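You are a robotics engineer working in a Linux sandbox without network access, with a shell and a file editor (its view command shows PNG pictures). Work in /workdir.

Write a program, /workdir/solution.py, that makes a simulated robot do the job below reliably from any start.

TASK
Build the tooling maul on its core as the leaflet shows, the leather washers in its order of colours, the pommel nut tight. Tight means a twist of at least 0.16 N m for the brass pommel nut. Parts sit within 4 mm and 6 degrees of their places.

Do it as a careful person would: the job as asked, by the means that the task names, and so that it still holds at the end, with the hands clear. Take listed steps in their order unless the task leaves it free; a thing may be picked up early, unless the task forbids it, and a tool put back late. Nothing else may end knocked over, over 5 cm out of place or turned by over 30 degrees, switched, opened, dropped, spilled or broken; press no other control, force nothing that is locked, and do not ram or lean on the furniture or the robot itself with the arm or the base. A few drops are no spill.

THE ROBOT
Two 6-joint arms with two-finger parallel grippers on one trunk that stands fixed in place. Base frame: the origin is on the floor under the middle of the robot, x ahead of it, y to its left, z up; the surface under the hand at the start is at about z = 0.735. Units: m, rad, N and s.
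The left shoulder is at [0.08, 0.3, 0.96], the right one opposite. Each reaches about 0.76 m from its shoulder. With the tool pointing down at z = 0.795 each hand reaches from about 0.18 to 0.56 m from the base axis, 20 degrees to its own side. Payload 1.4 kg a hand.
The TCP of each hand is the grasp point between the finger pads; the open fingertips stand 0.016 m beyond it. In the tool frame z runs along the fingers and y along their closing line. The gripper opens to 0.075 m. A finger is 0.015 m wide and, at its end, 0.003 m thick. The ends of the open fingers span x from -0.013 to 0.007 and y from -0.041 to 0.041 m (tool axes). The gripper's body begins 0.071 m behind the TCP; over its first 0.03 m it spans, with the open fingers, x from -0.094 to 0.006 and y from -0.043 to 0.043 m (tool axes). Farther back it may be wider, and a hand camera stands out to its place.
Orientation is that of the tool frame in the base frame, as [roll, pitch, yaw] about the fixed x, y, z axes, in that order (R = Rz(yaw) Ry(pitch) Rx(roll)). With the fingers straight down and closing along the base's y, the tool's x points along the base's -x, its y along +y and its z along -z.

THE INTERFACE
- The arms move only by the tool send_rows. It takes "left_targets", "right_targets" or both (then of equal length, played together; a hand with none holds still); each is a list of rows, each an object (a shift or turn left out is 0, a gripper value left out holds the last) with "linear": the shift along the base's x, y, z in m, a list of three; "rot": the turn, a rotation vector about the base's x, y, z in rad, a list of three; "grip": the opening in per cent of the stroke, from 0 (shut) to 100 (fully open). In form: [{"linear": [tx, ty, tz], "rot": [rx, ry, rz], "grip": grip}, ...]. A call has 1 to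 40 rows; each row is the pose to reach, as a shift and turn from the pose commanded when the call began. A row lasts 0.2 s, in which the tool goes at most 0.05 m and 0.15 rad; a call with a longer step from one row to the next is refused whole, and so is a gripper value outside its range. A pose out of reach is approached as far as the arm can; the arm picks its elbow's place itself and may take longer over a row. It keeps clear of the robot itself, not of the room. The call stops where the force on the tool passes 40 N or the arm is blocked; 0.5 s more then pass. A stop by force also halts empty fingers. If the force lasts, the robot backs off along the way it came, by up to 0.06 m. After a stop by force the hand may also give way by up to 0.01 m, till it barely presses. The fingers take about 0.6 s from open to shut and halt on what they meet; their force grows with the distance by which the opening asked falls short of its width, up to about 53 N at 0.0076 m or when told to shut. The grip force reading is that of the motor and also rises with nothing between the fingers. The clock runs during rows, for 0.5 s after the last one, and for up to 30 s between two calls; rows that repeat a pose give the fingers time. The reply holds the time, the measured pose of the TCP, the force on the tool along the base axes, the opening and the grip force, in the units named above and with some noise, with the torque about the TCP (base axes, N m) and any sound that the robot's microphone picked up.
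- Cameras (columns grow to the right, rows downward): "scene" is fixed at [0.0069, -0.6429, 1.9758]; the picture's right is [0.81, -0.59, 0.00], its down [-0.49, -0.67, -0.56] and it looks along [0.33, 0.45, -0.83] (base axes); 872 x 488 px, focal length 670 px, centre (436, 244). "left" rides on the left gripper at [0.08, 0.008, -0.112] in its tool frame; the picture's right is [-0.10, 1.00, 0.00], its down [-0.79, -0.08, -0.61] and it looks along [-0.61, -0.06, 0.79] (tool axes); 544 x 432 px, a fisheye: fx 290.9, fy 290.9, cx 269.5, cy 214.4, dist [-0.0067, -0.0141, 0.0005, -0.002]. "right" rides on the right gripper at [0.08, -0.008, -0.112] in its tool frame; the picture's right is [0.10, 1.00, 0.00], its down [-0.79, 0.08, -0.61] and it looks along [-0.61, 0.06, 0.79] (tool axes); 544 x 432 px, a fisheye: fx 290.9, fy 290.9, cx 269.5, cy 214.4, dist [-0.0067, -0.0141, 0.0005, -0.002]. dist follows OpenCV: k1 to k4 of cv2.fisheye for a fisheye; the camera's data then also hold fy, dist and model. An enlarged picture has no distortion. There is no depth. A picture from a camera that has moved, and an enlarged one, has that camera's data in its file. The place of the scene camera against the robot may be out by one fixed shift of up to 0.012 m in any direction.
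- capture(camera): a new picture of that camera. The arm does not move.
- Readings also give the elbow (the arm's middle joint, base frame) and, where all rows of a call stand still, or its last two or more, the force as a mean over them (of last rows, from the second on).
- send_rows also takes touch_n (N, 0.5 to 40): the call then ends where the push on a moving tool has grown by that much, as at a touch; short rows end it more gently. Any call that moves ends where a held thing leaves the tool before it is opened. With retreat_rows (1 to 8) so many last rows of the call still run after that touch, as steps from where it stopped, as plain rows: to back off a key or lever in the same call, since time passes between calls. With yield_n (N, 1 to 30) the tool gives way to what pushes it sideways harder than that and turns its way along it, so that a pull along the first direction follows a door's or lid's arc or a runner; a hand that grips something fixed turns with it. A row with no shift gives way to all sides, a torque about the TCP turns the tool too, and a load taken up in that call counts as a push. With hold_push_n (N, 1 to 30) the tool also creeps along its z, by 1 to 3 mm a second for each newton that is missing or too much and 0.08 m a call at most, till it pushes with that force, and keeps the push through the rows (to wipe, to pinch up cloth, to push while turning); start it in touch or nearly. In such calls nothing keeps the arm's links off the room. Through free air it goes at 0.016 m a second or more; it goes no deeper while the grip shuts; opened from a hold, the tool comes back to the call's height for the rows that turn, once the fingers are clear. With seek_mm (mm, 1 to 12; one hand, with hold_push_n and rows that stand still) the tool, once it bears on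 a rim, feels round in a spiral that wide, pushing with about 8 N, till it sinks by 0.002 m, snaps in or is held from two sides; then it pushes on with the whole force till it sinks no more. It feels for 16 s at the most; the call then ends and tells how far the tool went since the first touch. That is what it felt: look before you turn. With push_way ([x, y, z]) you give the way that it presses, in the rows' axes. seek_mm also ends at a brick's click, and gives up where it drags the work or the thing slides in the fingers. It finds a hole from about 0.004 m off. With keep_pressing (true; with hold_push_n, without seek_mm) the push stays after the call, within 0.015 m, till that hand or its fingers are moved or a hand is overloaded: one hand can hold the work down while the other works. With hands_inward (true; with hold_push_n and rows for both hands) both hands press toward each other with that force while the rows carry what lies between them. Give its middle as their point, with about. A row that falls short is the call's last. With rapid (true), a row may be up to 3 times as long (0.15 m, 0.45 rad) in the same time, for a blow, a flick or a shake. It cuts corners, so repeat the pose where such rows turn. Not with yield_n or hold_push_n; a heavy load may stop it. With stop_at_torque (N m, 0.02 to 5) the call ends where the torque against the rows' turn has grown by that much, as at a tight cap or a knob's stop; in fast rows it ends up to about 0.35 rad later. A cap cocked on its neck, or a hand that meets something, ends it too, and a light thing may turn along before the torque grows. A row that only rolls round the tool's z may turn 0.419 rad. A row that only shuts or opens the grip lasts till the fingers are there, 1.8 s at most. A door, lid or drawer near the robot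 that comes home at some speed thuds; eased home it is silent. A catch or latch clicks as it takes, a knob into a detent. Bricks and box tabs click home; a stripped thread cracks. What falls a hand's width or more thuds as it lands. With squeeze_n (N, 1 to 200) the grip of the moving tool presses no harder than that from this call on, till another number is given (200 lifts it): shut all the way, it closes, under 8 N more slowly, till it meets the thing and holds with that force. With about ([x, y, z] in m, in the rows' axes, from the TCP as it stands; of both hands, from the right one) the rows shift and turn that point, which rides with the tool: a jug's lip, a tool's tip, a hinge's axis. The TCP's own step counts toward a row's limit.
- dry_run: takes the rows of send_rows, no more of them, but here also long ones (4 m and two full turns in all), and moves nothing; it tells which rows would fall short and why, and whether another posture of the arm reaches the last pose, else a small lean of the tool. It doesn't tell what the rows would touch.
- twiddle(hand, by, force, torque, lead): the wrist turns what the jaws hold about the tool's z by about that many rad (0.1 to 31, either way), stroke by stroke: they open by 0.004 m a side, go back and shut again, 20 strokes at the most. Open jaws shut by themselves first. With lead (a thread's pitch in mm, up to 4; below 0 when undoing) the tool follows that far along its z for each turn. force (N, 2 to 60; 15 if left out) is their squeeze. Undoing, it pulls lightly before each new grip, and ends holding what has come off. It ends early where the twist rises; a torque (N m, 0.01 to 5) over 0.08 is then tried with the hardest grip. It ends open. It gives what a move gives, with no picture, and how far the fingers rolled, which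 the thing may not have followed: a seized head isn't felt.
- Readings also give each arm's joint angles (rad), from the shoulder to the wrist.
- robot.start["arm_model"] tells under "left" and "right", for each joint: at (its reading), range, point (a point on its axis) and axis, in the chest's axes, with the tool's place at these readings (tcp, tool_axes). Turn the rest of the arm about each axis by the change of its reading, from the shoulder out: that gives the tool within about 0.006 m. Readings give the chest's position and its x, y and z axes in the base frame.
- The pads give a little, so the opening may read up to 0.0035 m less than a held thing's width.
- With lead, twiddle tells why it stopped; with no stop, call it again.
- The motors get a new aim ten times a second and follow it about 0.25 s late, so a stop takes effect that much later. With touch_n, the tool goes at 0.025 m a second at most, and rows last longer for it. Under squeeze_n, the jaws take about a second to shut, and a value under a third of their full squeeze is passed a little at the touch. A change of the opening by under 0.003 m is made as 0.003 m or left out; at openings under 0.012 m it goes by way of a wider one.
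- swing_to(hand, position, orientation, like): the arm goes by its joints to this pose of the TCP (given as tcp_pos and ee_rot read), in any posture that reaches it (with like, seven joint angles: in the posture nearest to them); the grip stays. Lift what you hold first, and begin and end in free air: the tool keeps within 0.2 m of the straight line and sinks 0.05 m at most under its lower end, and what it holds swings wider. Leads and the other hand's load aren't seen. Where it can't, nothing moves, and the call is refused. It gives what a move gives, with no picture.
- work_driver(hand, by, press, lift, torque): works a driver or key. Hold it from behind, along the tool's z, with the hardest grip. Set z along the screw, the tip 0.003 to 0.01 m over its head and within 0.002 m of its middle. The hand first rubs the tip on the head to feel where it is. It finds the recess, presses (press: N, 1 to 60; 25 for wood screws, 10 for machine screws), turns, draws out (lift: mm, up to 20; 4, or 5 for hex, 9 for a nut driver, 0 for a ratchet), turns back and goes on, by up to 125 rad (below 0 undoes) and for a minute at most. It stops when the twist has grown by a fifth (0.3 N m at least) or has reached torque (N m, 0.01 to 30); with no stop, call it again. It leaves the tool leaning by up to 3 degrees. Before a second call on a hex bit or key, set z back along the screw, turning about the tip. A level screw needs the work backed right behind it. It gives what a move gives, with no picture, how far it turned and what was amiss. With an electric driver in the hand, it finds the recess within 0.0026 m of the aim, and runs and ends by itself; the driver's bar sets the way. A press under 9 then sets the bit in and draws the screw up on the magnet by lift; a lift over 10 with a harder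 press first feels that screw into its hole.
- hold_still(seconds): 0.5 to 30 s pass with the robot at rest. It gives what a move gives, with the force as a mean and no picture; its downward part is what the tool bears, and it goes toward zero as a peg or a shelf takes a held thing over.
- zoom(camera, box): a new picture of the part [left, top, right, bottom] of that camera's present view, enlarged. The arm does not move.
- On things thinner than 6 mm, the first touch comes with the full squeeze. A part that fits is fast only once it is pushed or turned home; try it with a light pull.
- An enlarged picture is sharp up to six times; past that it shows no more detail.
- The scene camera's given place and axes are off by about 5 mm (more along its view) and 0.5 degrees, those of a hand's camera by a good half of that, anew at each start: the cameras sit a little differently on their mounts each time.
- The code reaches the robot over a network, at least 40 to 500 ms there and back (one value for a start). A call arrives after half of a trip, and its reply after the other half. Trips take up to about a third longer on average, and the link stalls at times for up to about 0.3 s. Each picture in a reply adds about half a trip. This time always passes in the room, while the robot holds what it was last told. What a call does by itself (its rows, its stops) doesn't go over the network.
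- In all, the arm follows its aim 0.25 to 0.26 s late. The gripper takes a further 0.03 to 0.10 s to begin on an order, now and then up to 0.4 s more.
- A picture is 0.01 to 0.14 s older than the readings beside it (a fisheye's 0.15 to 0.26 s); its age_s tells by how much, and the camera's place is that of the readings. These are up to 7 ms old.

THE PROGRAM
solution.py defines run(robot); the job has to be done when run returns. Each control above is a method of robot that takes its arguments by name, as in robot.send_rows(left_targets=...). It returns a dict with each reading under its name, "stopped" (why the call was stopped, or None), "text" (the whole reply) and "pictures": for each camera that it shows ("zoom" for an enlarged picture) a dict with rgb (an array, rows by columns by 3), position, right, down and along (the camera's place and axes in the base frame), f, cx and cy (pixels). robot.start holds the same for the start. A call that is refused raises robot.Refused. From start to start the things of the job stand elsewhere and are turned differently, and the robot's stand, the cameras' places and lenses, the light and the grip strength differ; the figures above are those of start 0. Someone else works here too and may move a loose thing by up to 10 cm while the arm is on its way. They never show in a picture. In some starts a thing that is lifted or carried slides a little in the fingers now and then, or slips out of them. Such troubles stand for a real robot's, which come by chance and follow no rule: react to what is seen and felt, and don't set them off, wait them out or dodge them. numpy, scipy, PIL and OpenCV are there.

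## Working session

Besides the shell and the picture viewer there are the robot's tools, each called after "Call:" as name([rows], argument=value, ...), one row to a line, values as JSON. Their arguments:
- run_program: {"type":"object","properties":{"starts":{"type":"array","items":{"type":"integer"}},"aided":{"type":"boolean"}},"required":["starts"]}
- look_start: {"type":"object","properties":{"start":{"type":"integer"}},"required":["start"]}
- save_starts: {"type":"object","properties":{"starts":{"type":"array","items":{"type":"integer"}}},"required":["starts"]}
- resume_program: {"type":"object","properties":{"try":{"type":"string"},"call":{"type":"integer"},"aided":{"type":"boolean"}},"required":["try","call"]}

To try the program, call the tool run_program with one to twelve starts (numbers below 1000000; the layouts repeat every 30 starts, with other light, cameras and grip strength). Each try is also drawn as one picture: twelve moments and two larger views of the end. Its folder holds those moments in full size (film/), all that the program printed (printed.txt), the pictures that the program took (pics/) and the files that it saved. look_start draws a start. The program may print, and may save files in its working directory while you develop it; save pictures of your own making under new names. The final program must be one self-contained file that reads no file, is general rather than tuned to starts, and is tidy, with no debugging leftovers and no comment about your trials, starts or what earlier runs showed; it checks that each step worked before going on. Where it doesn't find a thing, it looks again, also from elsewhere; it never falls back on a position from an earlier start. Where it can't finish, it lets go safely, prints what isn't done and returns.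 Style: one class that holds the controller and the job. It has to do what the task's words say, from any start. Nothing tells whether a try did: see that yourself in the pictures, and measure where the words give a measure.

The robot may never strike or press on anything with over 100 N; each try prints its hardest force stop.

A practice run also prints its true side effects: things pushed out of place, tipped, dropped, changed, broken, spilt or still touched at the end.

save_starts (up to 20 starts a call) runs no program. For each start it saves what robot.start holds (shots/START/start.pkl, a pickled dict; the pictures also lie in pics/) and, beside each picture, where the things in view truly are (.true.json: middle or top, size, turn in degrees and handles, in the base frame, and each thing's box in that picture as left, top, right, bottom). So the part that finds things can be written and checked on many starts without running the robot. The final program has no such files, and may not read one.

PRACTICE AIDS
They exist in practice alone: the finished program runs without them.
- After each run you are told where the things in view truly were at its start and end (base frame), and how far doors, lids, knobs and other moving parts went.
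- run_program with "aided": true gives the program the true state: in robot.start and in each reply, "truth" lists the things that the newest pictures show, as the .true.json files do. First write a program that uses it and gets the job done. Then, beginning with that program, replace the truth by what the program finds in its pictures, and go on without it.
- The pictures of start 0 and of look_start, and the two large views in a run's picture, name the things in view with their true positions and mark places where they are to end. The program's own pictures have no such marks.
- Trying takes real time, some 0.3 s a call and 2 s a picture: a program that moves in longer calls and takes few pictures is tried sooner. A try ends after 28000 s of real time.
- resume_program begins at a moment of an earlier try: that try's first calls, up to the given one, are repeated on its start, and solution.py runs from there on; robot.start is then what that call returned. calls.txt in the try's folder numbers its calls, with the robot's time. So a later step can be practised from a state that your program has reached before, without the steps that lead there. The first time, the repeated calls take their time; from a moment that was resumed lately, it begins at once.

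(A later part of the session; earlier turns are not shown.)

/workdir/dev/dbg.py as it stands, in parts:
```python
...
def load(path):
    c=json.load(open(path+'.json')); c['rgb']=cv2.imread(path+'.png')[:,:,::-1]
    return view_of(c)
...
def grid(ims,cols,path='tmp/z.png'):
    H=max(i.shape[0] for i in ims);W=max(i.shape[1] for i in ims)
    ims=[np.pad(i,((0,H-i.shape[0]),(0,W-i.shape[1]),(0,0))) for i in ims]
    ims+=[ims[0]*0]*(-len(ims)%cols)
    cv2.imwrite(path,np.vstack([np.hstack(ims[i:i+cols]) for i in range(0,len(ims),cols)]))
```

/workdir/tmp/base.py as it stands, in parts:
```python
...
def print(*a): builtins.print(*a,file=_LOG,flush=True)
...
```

View /workdir/tmp/z.png

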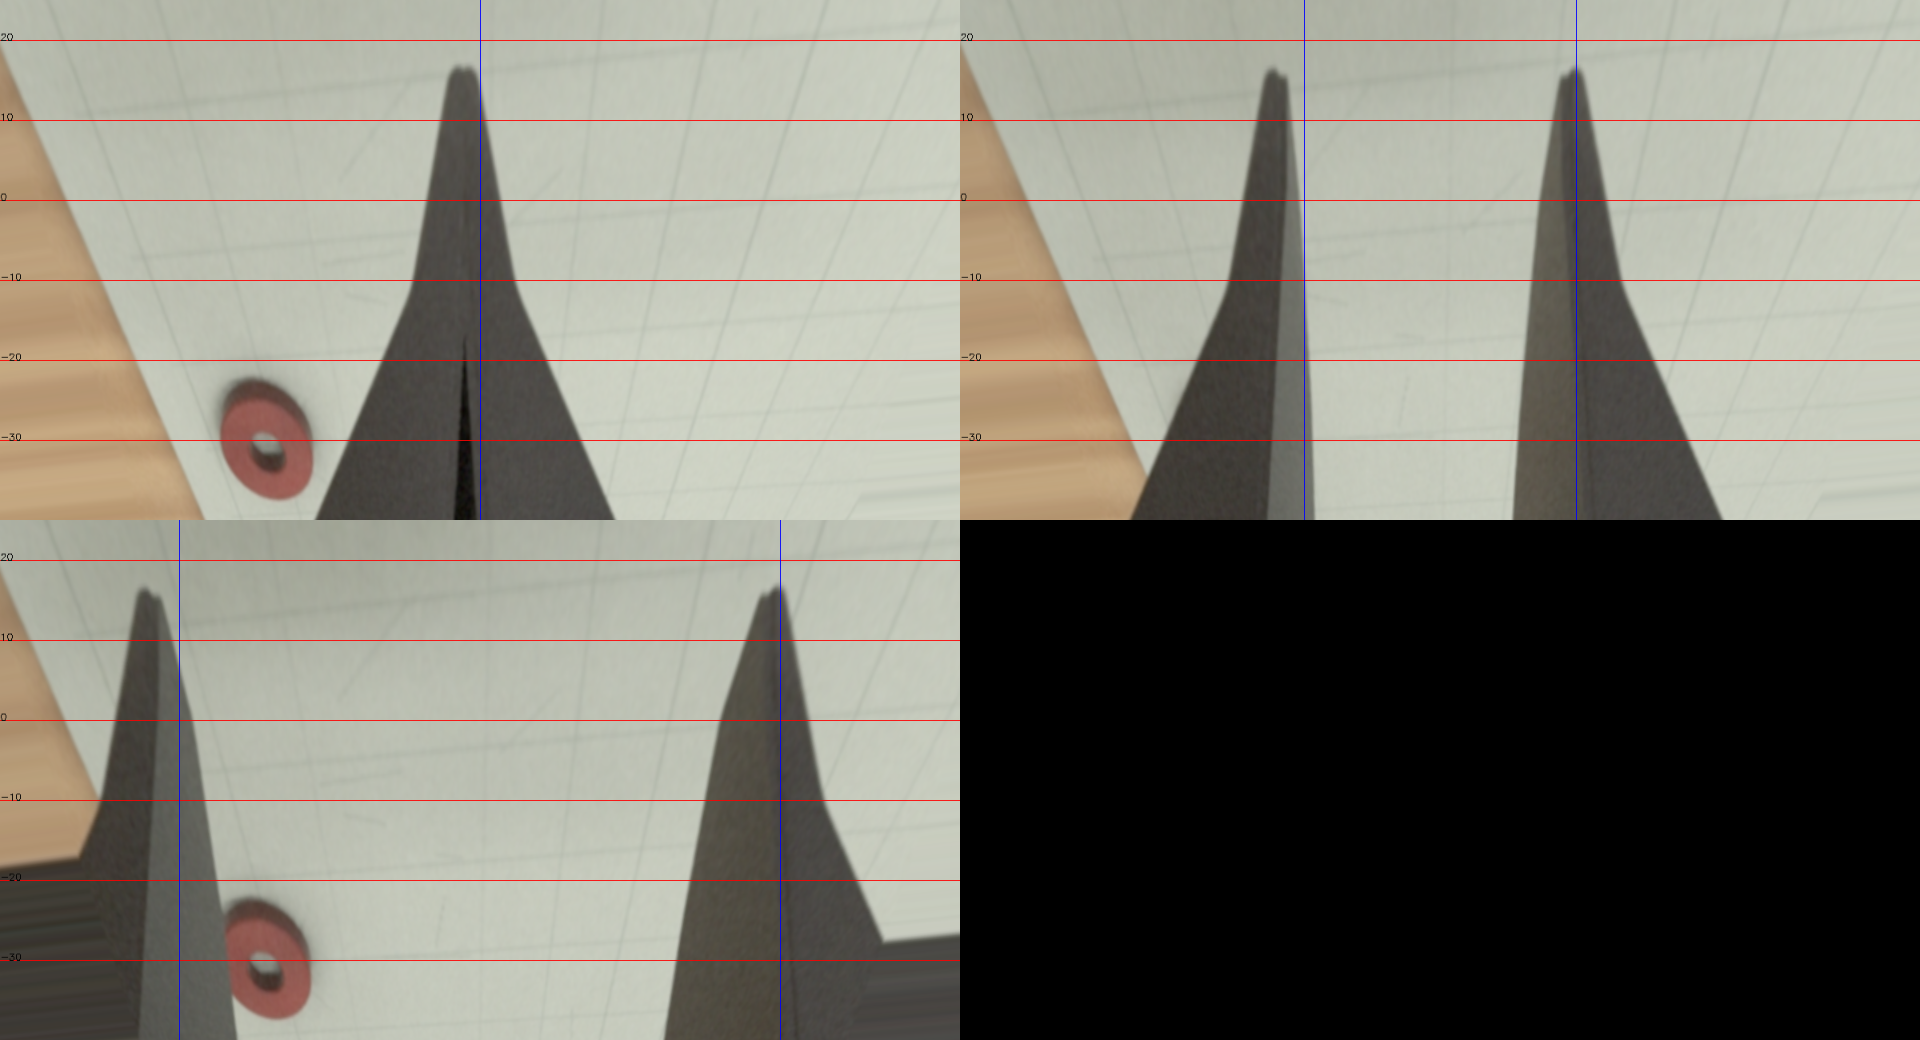

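```bash
cd /workdir; ls; ls dev tmp runs; cat dev/vis.py
```

```text
dev
pics
runs
shots
solution.py
start0
tmp
dev:
calib_study.py
dbg.py
det_study.py
dims.py
finger_study.py
model_study.py
vis.py

runs:
002_start1
004_start6
005_start6
006_start6
007_start6
008_start10
008_start13
008_start6
009_start0
009_start22
009_start24
009_start6

tmp:
base.py
cat.py
cs.txt
kin.py
m0.png
m1.png
m2.png
m3.png
m4.png
mont.py
pnp.py
rows.pkl
t2.py
t3.py
truth.py
z.png
import numpy as np
import cv2
from types import SimpleNamespace as Rec
from scipy.optimize import least_squares
from scipy.spatial.transform import Rotation

UP = np.array([0.0, 0.0, 1.0])
MAT_Z = 0.744


def shape(profile, creases=(), rings=(), face=None):
    """A turned part, from (radius, height over its middle) pairs in mm."""
    profile = np.array(profile) * 1e-3
    return Rec(profile=profile, creases=np.reshape(creases, (-1, 2)) * 1e-3,
               rings=np.reshape(rings, (-1, 2)) * 1e-3, face=np.array(face) * 1e-3,
               radius=profile[:, 0].max(), foot=-profile[0, 1], top=profile[-1, 1])


SHAPES = {
    "washer": shape([(16.4, -4), (17, -3.4), (17, 3.4), (16.4, 4)], [(17, 3.4)], [(6.5, 3.4)], (9, 15, 4)),
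    "guard": shape([(23, -6), (24, -5), (24, 1.8), (16.5, 6)], [(24, 1.8)], [(6.5, 5.4)], (9, 22, 5)),
    "head": shape([(25.2, -33), (27.25, -31), (27.25, 31), (25.2, 33)], [(27.25, 31)], [(6.5, 32.4)], (10, 23, 33)),
    "nut": shape([(17.2, -10), (18, -9.2), (18, 5.9), (16.8, 7.3), (10, 10.3), (4, 11.6)], face=(2, 15, 9)),
    "stand": shape([(51, -11), (51, 9.5), (49.5, 11)], rings=[(25, 14)], face=(30, 46, 11)),
}


def unit(v):
    return v / np.linalg.norm(v, axis=-1, keepdims=True)


def turn(rotvec):
    return Rotation.from_rotvec(rotvec).as_matrix()


def rotvec(R):
    return Rotation.from_matrix(R).as_rotvec()


def angle(a, b):
    return np.arccos(np.clip(unit(a) @ unit(b), -1, 1))


def circle(centre, axis, radius, n):
    side = unit(np.cross(axis, [0.8, 0.6, 0.1]))
    t = np.linspace(0, 2 * np.pi, n, endpoint=False)[:, None]
    return centre + radius * (np.cos(t) * side + np.sin(t) * np.cross(axis, side))


def view_of(picture):
    """A picture with its lens, at the place that the readings give."""
    axes = np.c_[picture["right"], picture["down"], picture["along"]]
    return Rec(img=cv2.GaussianBlur(picture["rgb"].astype(np.float32), (0, 0), 0.7),
               pos=np.array(picture["position"], float), R=turn(rotvec(axes)),
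               f=picture["f"], c=np.array([picture["cx"], picture["cy"]]),
               dist=picture["dist"] if picture.get("model") == "fisheye" else None)


def project(view, X):
    q = (X - view.pos) @ view.R
    if view.dist is None:
        return view.c + view.f * q[..., :2] / np.maximum(q[..., 2:], 1e-3)
    r = np.linalg.norm(q[..., :2], axis=-1, keepdims=True) + 1e-12
    t = np.minimum(np.arctan2(r, q[..., 2:]), 1.5)
    return view.c + view.f * t * np.polyval([*view.dist[::-1], 1], t * t) * q[..., :2] / r


def inside(view, uv, border=2):
    size = np.array(view.img.shape[1::-1])
    return ((uv > border) & (uv < size - border)).all(-1)


def sample(view, uv):
    grid = (uv.reshape(len(uv), -1, 2) - 0.5).astype(np.float32)
    values = cv2.remap(view.img, grid, None, cv2.INTER_LINEAR, borderMode=cv2.BORDER_REPLICATE)
    return values.reshape(*uv.shape[:-1], 3)


def outline(form, centre, axis, eye, n):
    """About n points on a turned part's silhouette and visible rims, and the edges' directions."""
    height = (eye - centre) @ axis
    out = eye - centre - height * axis
    rho = np.linalg.norm(out) + 1e-9
    ex = out / rho
    ey = np.cross(axis, ex)
    prof = form.profile
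    step = np.diff(prof, axis=0)
    facing = np.arccos(np.clip((prof[:-1, 0] + step[:, 0] * (height - prof[:-1, 1]) / step[:, 1]) / rho, -1, 1))
    facing = np.r_[np.pi * (height < prof[0, 1]), facing, np.pi * (height > prof[-1, 1])]
    keys = np.c_[np.repeat(prof, 2, axis=0), np.repeat(facing, 2)[1:-1]]
    pieces = [(a, b) for a, b in zip(keys, keys[1:]) if a[2] != b[2] or 0 < a[2] < np.pi]
    if height - form.top > 0.1 * rho:
        pieces += [([r, z, 0], [r, z, np.arccos(min(r / rho, 1))]) for r, z in form.creases]
        pieces += [([r, z, 0], [r, z, np.pi]) for r, z in form.rings]
    first, last = np.array(pieces).transpose(1, 0, 2)
    span = last - first
    ends = np.cumsum(np.linalg.norm(span * np.c_[np.ones((len(span), 2)), first[:, 0]], axis=1))
    where = np.interp((np.arange(n // 2) + 0.5) / (n // 2) * ends[-1], np.r_[0, ends], np.arange(len(ends) + 1))
    i = where.astype(int)
    r, z, t = np.tile(first[i] + span[i] * (where - i)[:, None], (2, 1)).T[:, :, None]
    dr, dz, dt = np.tile(span[i], (2, 1)).T[:, :, None]
    hand = np.repeat([1, -1], n // 2)[:, None]
    radial = np.cos(t) * ex + hand * np.sin(t) * ey
    round_ = hand * np.cos(t) * ey - np.sin(t) * ex
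    return centre + z * axis + r * radial, unit(dz * axis + dr * radial + r * dt * round_)


def find_edges(view, points, tangents, reach):
    """The three strongest edges across each point: pixel, normal, offsets and strengths."""
    uv = project(view, points)
    along = unit(project(view, points + 1e-5 * tangents) - uv + 1e-12)
    normal = along[:, ::-1] * [1, -1]
    k = np.arange(-reach - 2.0, reach + 3)
    grid = uv[:, None, None] + k[:, None, None] * normal[:, None, None] + np.c_[[-1, 0, 1]] * along[:, None, None]
    tone = np.sqrt(sample(view, grid).mean(2) + 8)
    slope = np.linalg.norm(tone[:, 2:] - tone[:, :-2], axis=2)
    mid = slope[:, 1:-1]
    peaks = np.where((mid >= slope[:, 2:]) & (mid > slope[:, :-2]), mid, 0)
    i = np.argsort(-peaks, axis=1)[:, :3]
    row = np.arange(len(uv))[:, None]
    a, b, c = slope[row, i], slope[row, i + 1], slope[row, i + 2]
    offset = k[i + 2] + np.clip(0.5 * (a - c) / np.minimum(a - 2 * b + c, -1e-6), -0.5, 0.5)
    return uv, normal, offset, peaks[row, i] * inside(view, uv)[:, None]


def snap(view, points, tangents, moves, slack, reach):
    """The mix of the given small moves of the points that best lays them on edges, and the share that fits."""
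    uv, normal, offset, strength = find_edges(view, points, tangents, reach)
    J = np.array([((project(view, points + 1e-6 * m) - uv) * normal).sum(1) * 1e6 for m in moves]).T
    scale = max(reach / 4, 0.75)
    damping = np.diag((2 * scale / np.array(slack)) ** 2)
    x, row = np.zeros(len(moves)), np.arange(len(points))
    for _ in range(6):
        weight = np.minimum(strength, 1) / (1 + ((offset - (J @ x)[:, None]) / scale) ** 2) ** 2
        best = weight.argmax(1)
        weight = weight[row, best]
        x = np.linalg.solve(J.T @ (weight[:, None] * J) + damping, J.T @ (weight * offset[row, best]))
    return x, weight.mean()


def fit_part(view, form, centre, axis, doubt, tilts=True, n=96):
    """Refines a part's pose, known to about doubt (m), by its edges."""
    reach = max(doubt * view.f / np.linalg.norm(centre - view.pos), 3)
    while True:
        points, tangents = outline(form, centre, axis, view.pos, n)
        a = unit(np.cross(axis, [0.8, 0.6, 0.1]))
        tilt_axes = np.array([a, np.cross(axis, a)])[:2 * tilts]
        moves = [*np.eye(3), *(np.cross(w, points - centre) for w in tilt_axes)]
        x, score = snap(view, points, tangents, moves, [0.01] * 3 + [0.15] * len(tilt_axes), max(int(reach), 3))
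        centre, axis = centre + x[:3], turn(x[3:] @ tilt_axes) @ axis
        if reach < 3:
            return Rec(centre=centre, axis=axis, score=score)
        reach *= 0.65


def face_colours(view, form, centre, axis):
    inner, outer, z = form.face
    points = np.array([circle(centre + z * axis, axis, r, 24) for r in np.linspace(inner, outer, 4)])
    return sample(view, project(view, points)).reshape(-1, 3)


def ring_peaks(view, z, radii, low, high, count, cell=0.0015):
    """Places in the level plane at height z, between two corners, where circles of these radii show."""
    xs, ys = np.arange(low[0], high[0], cell), np.arange(low[1], high[1], cell)
    plane = np.dstack([*np.meshgrid(xs, ys, indexing="ij"), np.full((len(xs), len(ys)), z)])
    uv = project(view, plane)
    tone = cv2.GaussianBlur(np.sqrt(sample(view, uv) + 8), (0, 0), 0.7)
    gx, gy = (cv2.Sobel(tone, -1, *d, scale=0.25) for d in ((0, 1), (1, 0)))
    weight = inside(view, uv) / ((gx * gx + gy * gy).sum(2) + 1.0)
    n = int(max(radii) * 1.3 / cell) + 2
    kx, ky = np.mgrid[-n:n + 1, -n:n + 1] * cell
    ring = sum(np.exp(-0.5 * ((np.hypot(kx, ky) - r) / (0.0008 + 0.04 * r)) ** 2) for r in radii)
    twice = 2 * np.arctan2(ky, kx)
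    answer = (cv2.filter2D((gx * gx - gy * gy).sum(2) * weight, -1, ring * np.cos(twice))
              + cv2.filter2D(2 * (gx * gy).sum(2) * weight, -1, ring * np.sin(twice))) / ring.sum()
    i, j = np.nonzero((answer == cv2.dilate(answer, np.ones((n, n)))) & (answer > 0.12))
    best = np.argsort(-answer[i, j])[:count]
    return plane[i[best], j[best]], answer[i[best], j[best]]
```

```bash
cd /workdir; cat tmp/base.py; cat tmp/kin.py; cat dev/dbg.py; cat solution.py | tail -40
```

```text
import numpy as np, cv2, time, pickle
from scipy.spatial.transform import Rotation as Ro
np.set_printoptions(precision=4,suppress=True,linewidth=200)
_LOG=open('log.txt','w')
import builtins
def print(*a): builtins.print(*a,file=_LOG,flush=True)
def tool(yaw,tilt):
    c,s=np.cos(tilt),np.sin(tilt)
    return Ro.from_euler('z',yaw).as_matrix()@np.array([[-c,0,-s],[0,1,0],[s,0,-c]]).T
class B:
    def __init__(s,robot,cmd=None):
        s.robot=robot; s.r=robot.start; s.log=[]
        s.cmd={h:s.pose(h) for h in('left','right')}
        if cmd: s.cmd.update(cmd)
    def pose(s,h): return np.array(s.r[h+'_tcp_pos']),Ro.from_euler('xyz',s.r[h+'_ee_rot']).as_matrix()
    def rows(s,h,p,R,n):
        p0,R0=s.cmd[h]; rv=Ro.from_matrix(R@R0.T).as_rotvec()
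        return [dict(linear=list(map(float,(p-p0)*k/n)),rot=list(map(float,rv*k/n))) for k in range(1,n+1)]
    def go(s,T,grip=None,step=.03,hold=0,**kw):
        n=1
        for h,(p,R) in T.items():
            p0,R0=s.cmd[h]; n=max(n,int(np.ceil(np.linalg.norm(p-p0)/step)),int(np.ceil(Ro.from_matrix(R@R0.T).magnitude()/.12)))
        a={}
        for h,(p,R) in T.items():
            p=np.array(p,float); rows=s.rows(h,p,R,n); rows+=[dict(rows[-1]) for _ in range(hold)]
            if grip is not None:
                for r in rows: r['grip']=grip
            a[h+'_targets']=rows; s.cmd[h]=(p,R)
        t=time.time()
        s.r=s.robot.send_rows(**a,**kw)
        for h in T:
            p,R=s.pose(h); print('go',h,s.cmd[h][0],'err mm',(p-s.cmd[h][0])*1e3,'deg',np.degrees(Ro.from_matrix(R@s.cmd[h][1].T).as_rotvec()).round(2),'F',s.r[h+'_contact_force'],'w',s.r[h+'_grip_width'],s.r['stopped'],list(s.r.get('pictures',{})),s.r['time_s'],round(time.time()-t,1))
        return s.r
FISH=dict(f=290.9,cx=269.5,cy=214.4)
def camof(b,h):
    c=b.robot.start['pictures'][h] if not hasattr(b,'c0') else b.c0[h]
    return c
MOUNT={'left':(np.array([.08,.008,-.112]),np.array([[-.1,1,0],[-.79,-.08,-.61],[-.61,-.06,.79]]).T),'right':(np.array([.08,-.008,-.112]),np.array([[.1,1,0],[-.79,.08,-.61],[-.61,.06,.79]]).T)}
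def zoom(b,h,X,rad):
    p,R=b.pose(h); t,M=MOUNT[h]
    v=(np.array(X)-p-R@t)@(R@M); r=np.hypot(*v[:2]); th=np.arctan2(r,v[2])
    u=np.array([269.5,214.4])+290.9*th*v[:2]/r; w=290.9*rad/np.linalg.norm(v)
    box=[int(max(0,u[0]-w)),int(max(0,u[1]-w)),int(min(543,u[0]+w)),int(min(431,u[1]+w))]
    r=b.robot.zoom(camera=h,box=box); c=r['pictures']['zoom']; print('zoom',h,box,c['f'],c['cx'],c['cy'])
    return c
def radial(h,X): return np.arctan2(X[1]-(.3 if h=='left' else -.3),X[0]-.06)
import numpy as np, pickle
from scipy.spatial.transform import Rotation as Ro
from scipy.optimize import least_squares
np.set_printoptions(precision=3,suppress=True,linewidth=200)
class Arm:
    def __init__(s,m,chest=(0,0,.96)):
        k=[0,1,3,4,5,6]
        s.at=np.array(m['at'])[k]; s.rng=np.array(m['range'])[k]; s.pt=np.array(m['point'])[k]+chest; s.ax=np.array(m['axis'])[k]
        s.ax/=np.linalg.norm(s.ax,axis=1)[:,None]
        s.tcp=np.array(m['tcp'])+chest; s.R=Ro.from_matrix(np.array(m['tool_axes']).T).as_matrix()
    def fk(s,q,full=False):
        R=np.eye(3); t=np.zeros(3); P=[];A=[]
        for i in range(6):
            P.append(R@s.pt[i]+t);A.append(R@s.ax[i])
            r=Ro.from_rotvec(s.ax[i]*(q[i]-s.at[i])).as_matrix()
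            t=t+R@(s.pt[i]-r@s.pt[i]); R=R@r
        if full: return R@s.tcp+t,R@s.R,np.array(P),np.array(A)
        return R@s.tcp+t,R@s.R
    def ik(s,p,R,q=None):
        q=s.at.copy() if q is None else q.copy()
        for i in range(60):
            pp,RR,P,A=s.fk(q,True)
            e=np.r_[p-pp,.2*Ro.from_matrix(R@RR.T).as_rotvec()]
            if np.linalg.norm(e)<1e-5: break
            J=np.vstack([np.cross(A,pp-P).T,.2*A.T])
            dq=np.linalg.solve(J.T@J+1e-4*np.eye(6),J.T@e)
            dq*=min(1,.4/np.abs(dq).max())
            q=np.clip(q+dq,s.rng[:,0],s.rng[:,1])
        return q,np.linalg.norm(e)
def tool(yaw,tilt):
    c,s=np.cos(tilt),np.sin(tilt)
    return Ro.from_euler('z',yaw).as_matrix()@np.array([[-c,0,-s],[0,1,0],[s,0,-c]]).T
if __name__=='__main__':
    d=pickle.load(open('shots/0/start.pkl','rb'))
    a=Arm(d['arm_model']['left'])
    for z in (.755,.80,.85,.9,1.0,1.06):
        for t in (0,20,30,35,40,45,50,60,90):
            ok=[r for r in np.arange(.15,.8,.01) if a.ik(np.array([.06+r,.3,z]),tool(0,np.radians(t)))[1]<1e-3]
            print(z,t,(round(min(ok),2),round(max(ok),2)) if ok else None,end=' | ')
        print()
from vis import *
import json,pickle
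np.set_printoptions(precision=4,suppress=True,linewidth=200)
def draw(v,items,scale=2):
    im=cv2.resize(np.clip(v.img,0,255).astype(np.uint8)[:,:,::-1],None,fx=scale,fy=scale,interpolation=cv2.INTER_CUBIC)
    for P,col in items:
        for u in project(v,np.reshape(P,(-1,3))): cv2.circle(im,tuple(int(a) for a in np.clip(u*scale-.5,-1e4,1e4)*16),16,col,-1,cv2.LINE_AA,4)
    return im
def load(path):
    c=json.load(open(path+'.json')); c['rgb']=cv2.imread(path+'.png')[:,:,::-1]
    return view_of(c)
def ray(v,u):
    d=(np.array(u,float)-v.c)/v.f
    if v.dist is None: return unit(np.concatenate([d,np.ones_like(d[...,:1])],-1))@v.R.T
    r=np.linalg.norm(d,axis=-1,keepdims=True)+1e-12; t=r.copy()
    for _ in range(5): t=r/np.polyval([*v.dist[::-1],1],t*t)
    return np.concatenate([np.sin(t)*d/r,np.cos(t)],-1)@v.R.T
def grid(ims,cols,path='tmp/z.png'):
    H=max(i.shape[0] for i in ims);W=max(i.shape[1] for i in ims)
    ims=[np.pad(i,((0,H-i.shape[0]),(0,W-i.shape[1]),(0,0))) for i in ims]
    ims+=[ims[0]*0]*(-len(ims)%cols)
    cv2.imwrite(path,np.vstack([np.hstack(ims[i:i+cols]) for i in range(0,len(ims),cols)]))
            p0,R0=s.cmd[h]; n=max(n,int(np.ceil(np.linalg.norm(p-p0)/step)),int(np.ceil(Ro.from_matrix(R@R0.T).magnitude()/.12)))
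        a={}
        for h,(p,R) in T.items():
            p=np.array(p,float); rows=s.rows(h,p,R,n); rows+=[dict(rows[-1]) for _ in range(hold)]
            if grip is not None:
                for r in rows: r['grip']=grip
            a[h+'_targets']=rows; s.cmd[h]=(p,R)
        t=time.time()
        s.r=s.robot.send_rows(**a,**kw)
        for h in T:
            p,R=s.pose(h); print('go',h,s.cmd[h][0],'err mm',(p-s.cmd[h][0])*1e3,'deg',np.degrees(Ro.from_matrix(R@s.cmd[h][1].T).as_rotvec()).round(2),'F',s.r[h+'_contact_force'],'w',s.r[h+'_grip_width'],s.r['stopped'],list(s.r.get('pictures',{})),s.r['time_s'],round(time.time()-t,1))
        return s.r
FISH=dict(f=290.9,cx=269.5,cy=214.4)
def camof(b,h):
    c=b.robot.start['pictures'][h] if not hasattr(b,'c0') else b.c0[h]
    return c
MOUNT={'left':(np.array([.08,.008,-.112]),np.array([[-.1,1,0],[-.79,-.08,-.61],[-.61,-.06,.79]]).T),'right':(np.array([.08,-.008,-.112]),np.array([[.1,1,0],[-.79,.08,-.61],[-.61,.06,.79]]).T)}
def zoom(b,h,X,rad):
    p,R=b.pose(h); t,M=MOUNT[h]
    v=(np.array(X)-p-R@t)@(R@M); r=np.hypot(*v[:2]); th=np.arctan2(r,v[2])
    u=np.array([269.5,214.4])+290.9*th*v[:2]/r; w=290.9*rad/np.linalg.norm(v)
    box=[int(max(0,u[0]-w)),int(max(0,u[1]-w)),int(min(543,u[0]+w)),int(min(431,u[1]+w))]
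    r=b.robot.zoom(camera=h,box=box); c=r['pictures']['zoom']; print('zoom',h,box,c['f'],c['cx'],c['cy'])
    return c
def radial(h,X): return np.arctan2(X[1]-(.3 if h=='left' else -.3),X[0]-.06)
def run(robot):
    b=B(robot); D=[]; F=[]
    def rd(h): return {k:v for k,v in b.r.items() if k.startswith(h)}
    def snap():
        for h in('left','right'):
            D.append((h,rd(h),robot.capture(camera=h)['pictures'][h]))
    def both(x,y,z,yaw,t):
        b.go({h:(np.array([x,s*y,z]),tool(s*yaw,t)) for h,s in(('left',1),('right',-1))},hold=2); snap()
    b.r=robot.hold_still(seconds=.5); snap()
    for g in(0,45,100):
        b.go(dict(b.cmd),grip=g,hold=4)
        for h in('left','right'): F.append((h,rd(h),robot.zoom(camera=h,box=[160,120,380,340])['pictures']['zoom']))
    for a in [(.31,.3,.96,0,0),(.33,.25,.96,-1.,.1),(.4,.18,1.04,-.6,.6),(.5,.3,1.,-.3,.55),(.4,.3,.97,0,.45),(.42,.32,.87,.3,.55),(.33,.3,.87,-.6,.5)]:
        both(*a)
    pickle.dump((robot.start['arm_model'],D,F),open('data.pkl','wb'))
```

View /workdir/start0/pics/000_scene.png

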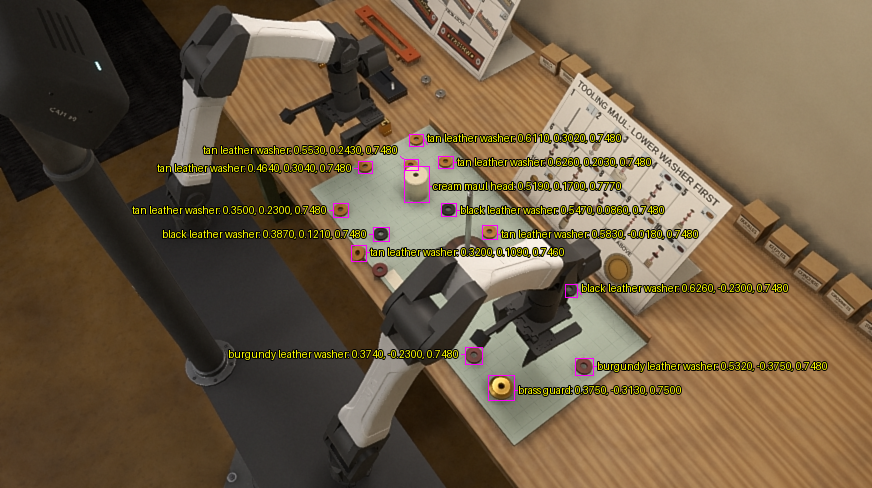

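```bash
cd /workdir; cat dev/model_study.py; cat dev/finger_study.py; cat shots/0/pics/000_scene.true.json | head -c 2500; ls shots/0/pics; python3 -c "
import pickle
d=pickle.load(open('shots/0/start.pkl','rb')); print(d.keys()); print(d['arm_model']['left']); print(d['text'][:3000])"
```

```text
import sys,pickle; sys.path[:0]=['dev','tmp']
from vis import *
from kin import Arm
np.set_printoptions(precision=1,suppress=True,linewidth=220,formatter={'float':'{:5.1f}'.format})
for run in sys.argv[1:]:
    am,O=pickle.load(open(run+'/cams.pkl','rb'))
    for hand in('left','right'):
        a=Arm(am[hand]); rows=[];y=[];Qs=[];tq=[]
        for h,r,p0,R0,p1,R1,s in O:
            if h!=hand or s<2.5: continue
            q=np.array(r[h+'_joint angles'])[[0,1,3,4,5,6]]
            p,R,P,A=a.fk(q,True)
            rv=Rotation.from_matrix(R1@R0.T).as_rotvec()
            tcp=np.array(r[h+'_tcp_pos'])
            dp=p1+R1@R0.T@(tcp-p0)-tcp
            Jq=np.vstack([np.cross(A,tcp-P).T,A.T])
            Jm=np.vstack([np.c_[R,np.cross(R.T,tcp-p0).T],np.c_[np.zeros((3,3)),R]])
            g=np.array([0,0,-9.81]); com=[(P[1]+P[2])/2,(P[2]+P[3])/2,P[4],(P[5]+tcp)/2-.02*R[:,0]]; ms=[1.4,1.,.7,.7]; first=[1,2,3,5]
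            t=np.array([sum(m*np.cross(c-P[j],g)@A[j] for c,m,f in zip(com,ms,first) if f>=j) for j in range(6)])
            rows.append((Jq,Jm,t,q)); y.append(np.r_[dp,rv])
        y=np.array(y); W=np.array([1e3]*3+[300]*3)
        for name in('off','off+sag','off+sag+lin'):
            X=[];
            for Jq,Jm,t,q in rows:
                c=[Jq,Jm]; pr=[.04]*6+[.003]*3+[.006]*3
                if 'sag' in name: c+=[(Jq*t)[:,1:5]]; pr+=[.004,.004,.01,.01]
                if 'lin' in name: c+=[Jq*(q-a.at)]; pr+=[.01]*6
                X.append(np.hstack(c)*W[:,None])
            X=np.vstack(X); Y=(y*W).ravel(); w=np.ones(len(Y)); pr=np.array(pr)
            for it in range(5):
                x=np.linalg.solve(X.T@(w[:,None]*X)+np.diag(1/pr**2),X.T@(w*Y)); e=(Y-X@x); w=1/(1+(e/2)**2)
            e=e.reshape(-1,6)/W
            print(run[-4:],hand[0],name.ljust(12),len(y),'res',np.median(np.abs(e[:,:3]),0)*1.48e3,np.degrees(np.median(np.abs(e[:,3:]),0)*1.48)*10,'dq',np.degrees(x[:6]),'m',x[6:9]*1e3,np.degrees(x[9:12]),x[12:]*1e3)
import sys,time; sys.path[:0]=['dev','tmp']
from dbg import *
am,D,F=pickle.load(open('runs/009_start0/data.pkl','rb'))
ims=[]
for h,r,c in F:
    if h!='right': continue
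    v=view_of(c); R=Rotation.from_euler('xyz',r[h+'_ee_rot']).as_matrix(); v.pos=R.T@(v.pos-r[h+'_tcp_pos']); v.R=R.T@v.R
    w=r[h+'_grip_width']; print(w,v.pos)
    # rectified on plane x=.006
    ys=np.arange(-.06,.06,.0001); zs=np.arange(.025,-.04,-.0001)
    P=np.dstack([np.full((len(zs),len(ys)),.006),*np.meshgrid(ys,zs)])
    im=np.clip(255*(sample(v,project(v,P))/255)**.6,0,255).astype(np.uint8)[:,:,::-1].copy()
    for z in range(-30,21,10): cv2.line(im,(0,250-z*10),(1200,250-z*10),(0,0,255)); cv2.putText(im,str(z),(0,250-z*10),0,.4,0)
    for s in(1,-1): cv2.line(im,(int(600+s*w*5000),0),(int(600+s*w*5000),650),(255,0,0))
    ims.append(cv2.resize(im,None,fx=.8,fy=.8))
grid(ims,2)
{"time_s": 0.0, "things": [{"name": "cream maul head", "centre": [0.519, 0.17, 0.777], "size": [0.055, 0.054, 0.066], "yaw": -71.0, "tilt": 0, "foot_top_z": [0.744, 0.81], "box": [404, 166, 429, 202]}, {"name": "brass guard", "centre": [0.375, -0.313, 0.75], "size": [0.048, 0.048, 0.012], "yaw": -64.0, "tilt": 0, "foot_top_z": [0.744, 0.756], "box": [488, 375, 514, 400]}, {"name": "black leather washer", "centre": [0.547, 0.086, 0.748], "size": [0.034, 0.034, 0.008], "yaw": 32.0, "tilt": 0, "foot_top_z": [0.744, 0.752], "box": [441, 203, 456, 216]}, {"name": "burgundy leather washer", "centre": [0.481, -0.13, 0.748], "size": [0.034, 0.034, 0.008], "yaw": 169.0, "tilt": 0, "foot_top_z": [0.744, 0.752]}, {"name": "tan leather washer", "centre": [0.553, 0.243, 0.748], "size": [0.034, 0.034, 0.008], "yaw": -18.0, "tilt": 0, "foot_top_z": [0.744, 0.752], "box": [404, 159, 418, 170]}, {"name": "tan leather washer", "centre": [0.314, -0.053, 0.744], "size": [0.034, 0.034, 0.008], "yaw": -110.0, "tilt": 21, "foot_top_z": [0.733, 0.756]}, {"name": "tan leather washer", "centre": [0.626, 0.203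, 0.748], "size": [0.034, 0.034, 0.008], "yaw": 105.0, "tilt": 0, "foot_top_z": [0.744, 0.752], "box": [438, 156, 453, 168]}, {"name": "burgundy leather washer", "centre": [0.532, -0.375, 0.748], "size": [0.034, 0.034, 0.008], "yaw": 100.0, "tilt": 0, "foot_top_z": [0.744, 0.752], "box": [575, 358, 593, 375]}, {"name": "black leather washer", "centre": [0.387, 0.121, 0.748], "size": [0.034, 0.034, 0.008], "yaw": -137.0, "tilt": 0, "foot_top_z": [0.744, 0.752], "box": [373, 227, 389, 241]}, {"name": "tan leather washer", "centre": [0.464, 0.304, 0.748], "size": [0.034, 0.034, 0.008], "yaw": 76.0, "tilt": 0, "foot_top_z": [0.744, 0.752], "box": [358, 161, 372, 173]}, {"name": "tan leather washer", "centre": [0.35, 0.23, 0.748], "size": [0.034, 0.034, 0.008], "yaw": 76.0, "tilt": 0, "foot_top_z": [0.744, 0.752], "box": [333, 203, 348, 217]}, {"name": "black leather washer", "centre": [0.626, -0.23, 0.748], "size": [0.034, 0.034, 0.008], "yaw": -97.0, "tilt": 0, "foot_top_z": [0.744, 0.752], "box": [565, 284, 577, 297]}, {"name": "burgundy leather washer", "centre": [0.374, -0.23, 0.748], "size": [0.034, 0.034, 0.008], "yaw": 110.0, "tilt": 0, "foot_top_z": [0.744, 0.752], "box": [465, 347, 482, 364]}, {"name": "tan leather washer", "centre": [0.611, 0.302, 0.748], "size": [0.034, 0.034, 0.008], "yaw": -100.0, "tilt": 0, "foot_top_z": [0.744, 0.752], "box": [409, 134, 423, 146]}, {000_left.json
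000_left.png
000_left.true.json
000_right.json
000_right.png
000_right.true.json
000_scene.json
000_scene.png
000_scene.true.json
dict_keys(['stopped', 'text', 'time_s', 'left_tcp_pos', 'left_ee_rot', 'left_contact_force', 'left_wrist_torque', 'left_grip_width', 'left_gripper_force', 'left_joint angles', 'left_elbow', 'right_tcp_pos', 'right_ee_rot', 'right_contact_force', 'right_wrist_torque', 'right_grip_width', 'right_gripper_force', 'right_joint angles', 'right_elbow', 'chest position', 'chest axes', 'pictures', 'arm_model'])
{'at': [0.0, 0.47229, 0.0, 1.61757, 1.04667, 1.56434, -0.00471], 'range': [[-2.58309, 3.01942], [-1.53589, 2.05949], [0.0, 0.0], [0.03491, 3.05433], [-1.53589, 1.53589], [0.03491, 3.10669], [-2.05949, 2.05949]], 'point': [[0.06, 0.3, -0.0409], [0.08, 0.3, 0.0], [0.08, 0.3, 0.0], [0.2001, 0.3, 0.2351], [0.4426, 0.3, 0.1657], [0.4825, 0.3, 0.0919], [0.4432, 0.2998, 0.0564]], 'axis': [[0.0, 0.0, -1.0], [-0.0001, 1.0, 0.0], [0.0, 0.0, 0.0], [-0.0001, 1.0, 0.0], [-0.0001, 1.0, 0.0], [1.0, 0.0001, 0.0051], [-0.0051, 0.0065, 1.0]], 'slides': [False, False, False, False, False, False, False], 'tcp': [0.3998, 0.2991, -0.0749], 'tool_axes': [[-1.0, 0.0046, -0.0051], [0.0046, 1.0, -0.0065], [0.0051, -0.0065, -1.0]]}
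time_s: 0.0
left_tcp_pos: [0.3999, 0.2991, 0.8852]
left_ee_rot: [-3.135, 0.005, 3.136]
left_contact_force: [-0.7, -0.9, -0.6]
left_wrist_torque: [0.0, 0.0, 0.04]
left_grip_width: 0.0751
left_gripper_force: 0.1
left_joint angles: [0.0, 0.473, 0.0, 1.618, 1.047, 1.564, -0.005]
left_elbow: [0.2001, 0.2999, 1.195]
right_tcp_pos: [0.4, -0.3008, 0.8846]
right_ee_rot: [-3.138, 0.007, -3.134]
right_contact_force: [-0.3, 0.1, -0.1]
right_wrist_torque: [0.02, 0.02, 0.01]
right_grip_width: 0.0751
right_gripper_force: 0.1
right_joint angles: [0.002, 0.471, 0.0, 1.621, 1.042, 1.574, -0.005]
right_elbow: [0.2001, -0.3, 1.195]
chest position: [0.0001, -0.0, 0.9599]
chest axes: [[1.0, 0.0, 0.0], [0.0, 1.0, 0.0], [0.0, 0.0, 1.0]]
```

```bash
cd /workdir; cat > dev/finger_study.py <<'E'
import sys,time; sys.path[:0]=['dev','tmp']
from dbg import *
ims=[]
for s,hh in((0,'right'),(6,'left'),(22,'right'),(24,'left')):
  am,D,F=pickle.load(open(f'runs/009_start{s}/data.pkl','rb'))
  for h,r,c in F:
    if h!=hh: continue
    im=np.clip(255*(c['rgb']/255)**.6,0,255).astype(np.uint8)[:,:,::-1]
    ims.append(cv2.resize(im,None,fx=.6,fy=.6,interpolation=cv2.INTER_AREA))
    print(s,h,r[h+'_grip_width'],r[h+'_joint angles'],c['f'])
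grid(ims,6)
E
python3 dev/finger_study.py
```

```text
0 right 0.0 [0.002, 0.471, 0.0, 1.621, 1.042, 1.574, -0.005] 635.5
0 right 0.034 [0.002, 0.471, 0.0, 1.621, 1.042, 1.574, -0.005] 635.5
0 right 0.0751 [0.003, 0.471, 0.0, 1.621, 1.042, 1.574, -0.005] 635.5
6 left 0.0 [-0.002, 0.471, 0.0, 1.618, 1.047, 1.566, -0.005] 635.5
6 left 0.0339 [-0.002, 0.471, 0.0, 1.618, 1.047, 1.566, -0.005] 635.5
6 left 0.0749 [-0.003, 0.471, 0.0, 1.618, 1.047, 1.566, -0.005] 635.5
22 right 0.0 [-0.002, 0.473, 0.0, 1.62, 1.045, 1.578, -0.005] 635.5
22 right 0.034 [-0.002, 0.473, 0.0, 1.62, 1.045, 1.578, -0.005] 635.5
22 right 0.0747 [-0.003, 0.473, 0.0, 1.62, 1.045, 1.578, -0.005] 635.5
24 left 0.0 [0.002, 0.471, 0.0, 1.618, 1.045, 1.578, -0.005] 635.5
24 left 0.034 [0.002, 0.471, 0.0, 1.618, 1.045, 1.578, -0.005] 635.5
24 left 0.0751 [0.002, 0.471, 0.0, 1.618, 1.045, 1.578, -0.005] 635.5
```

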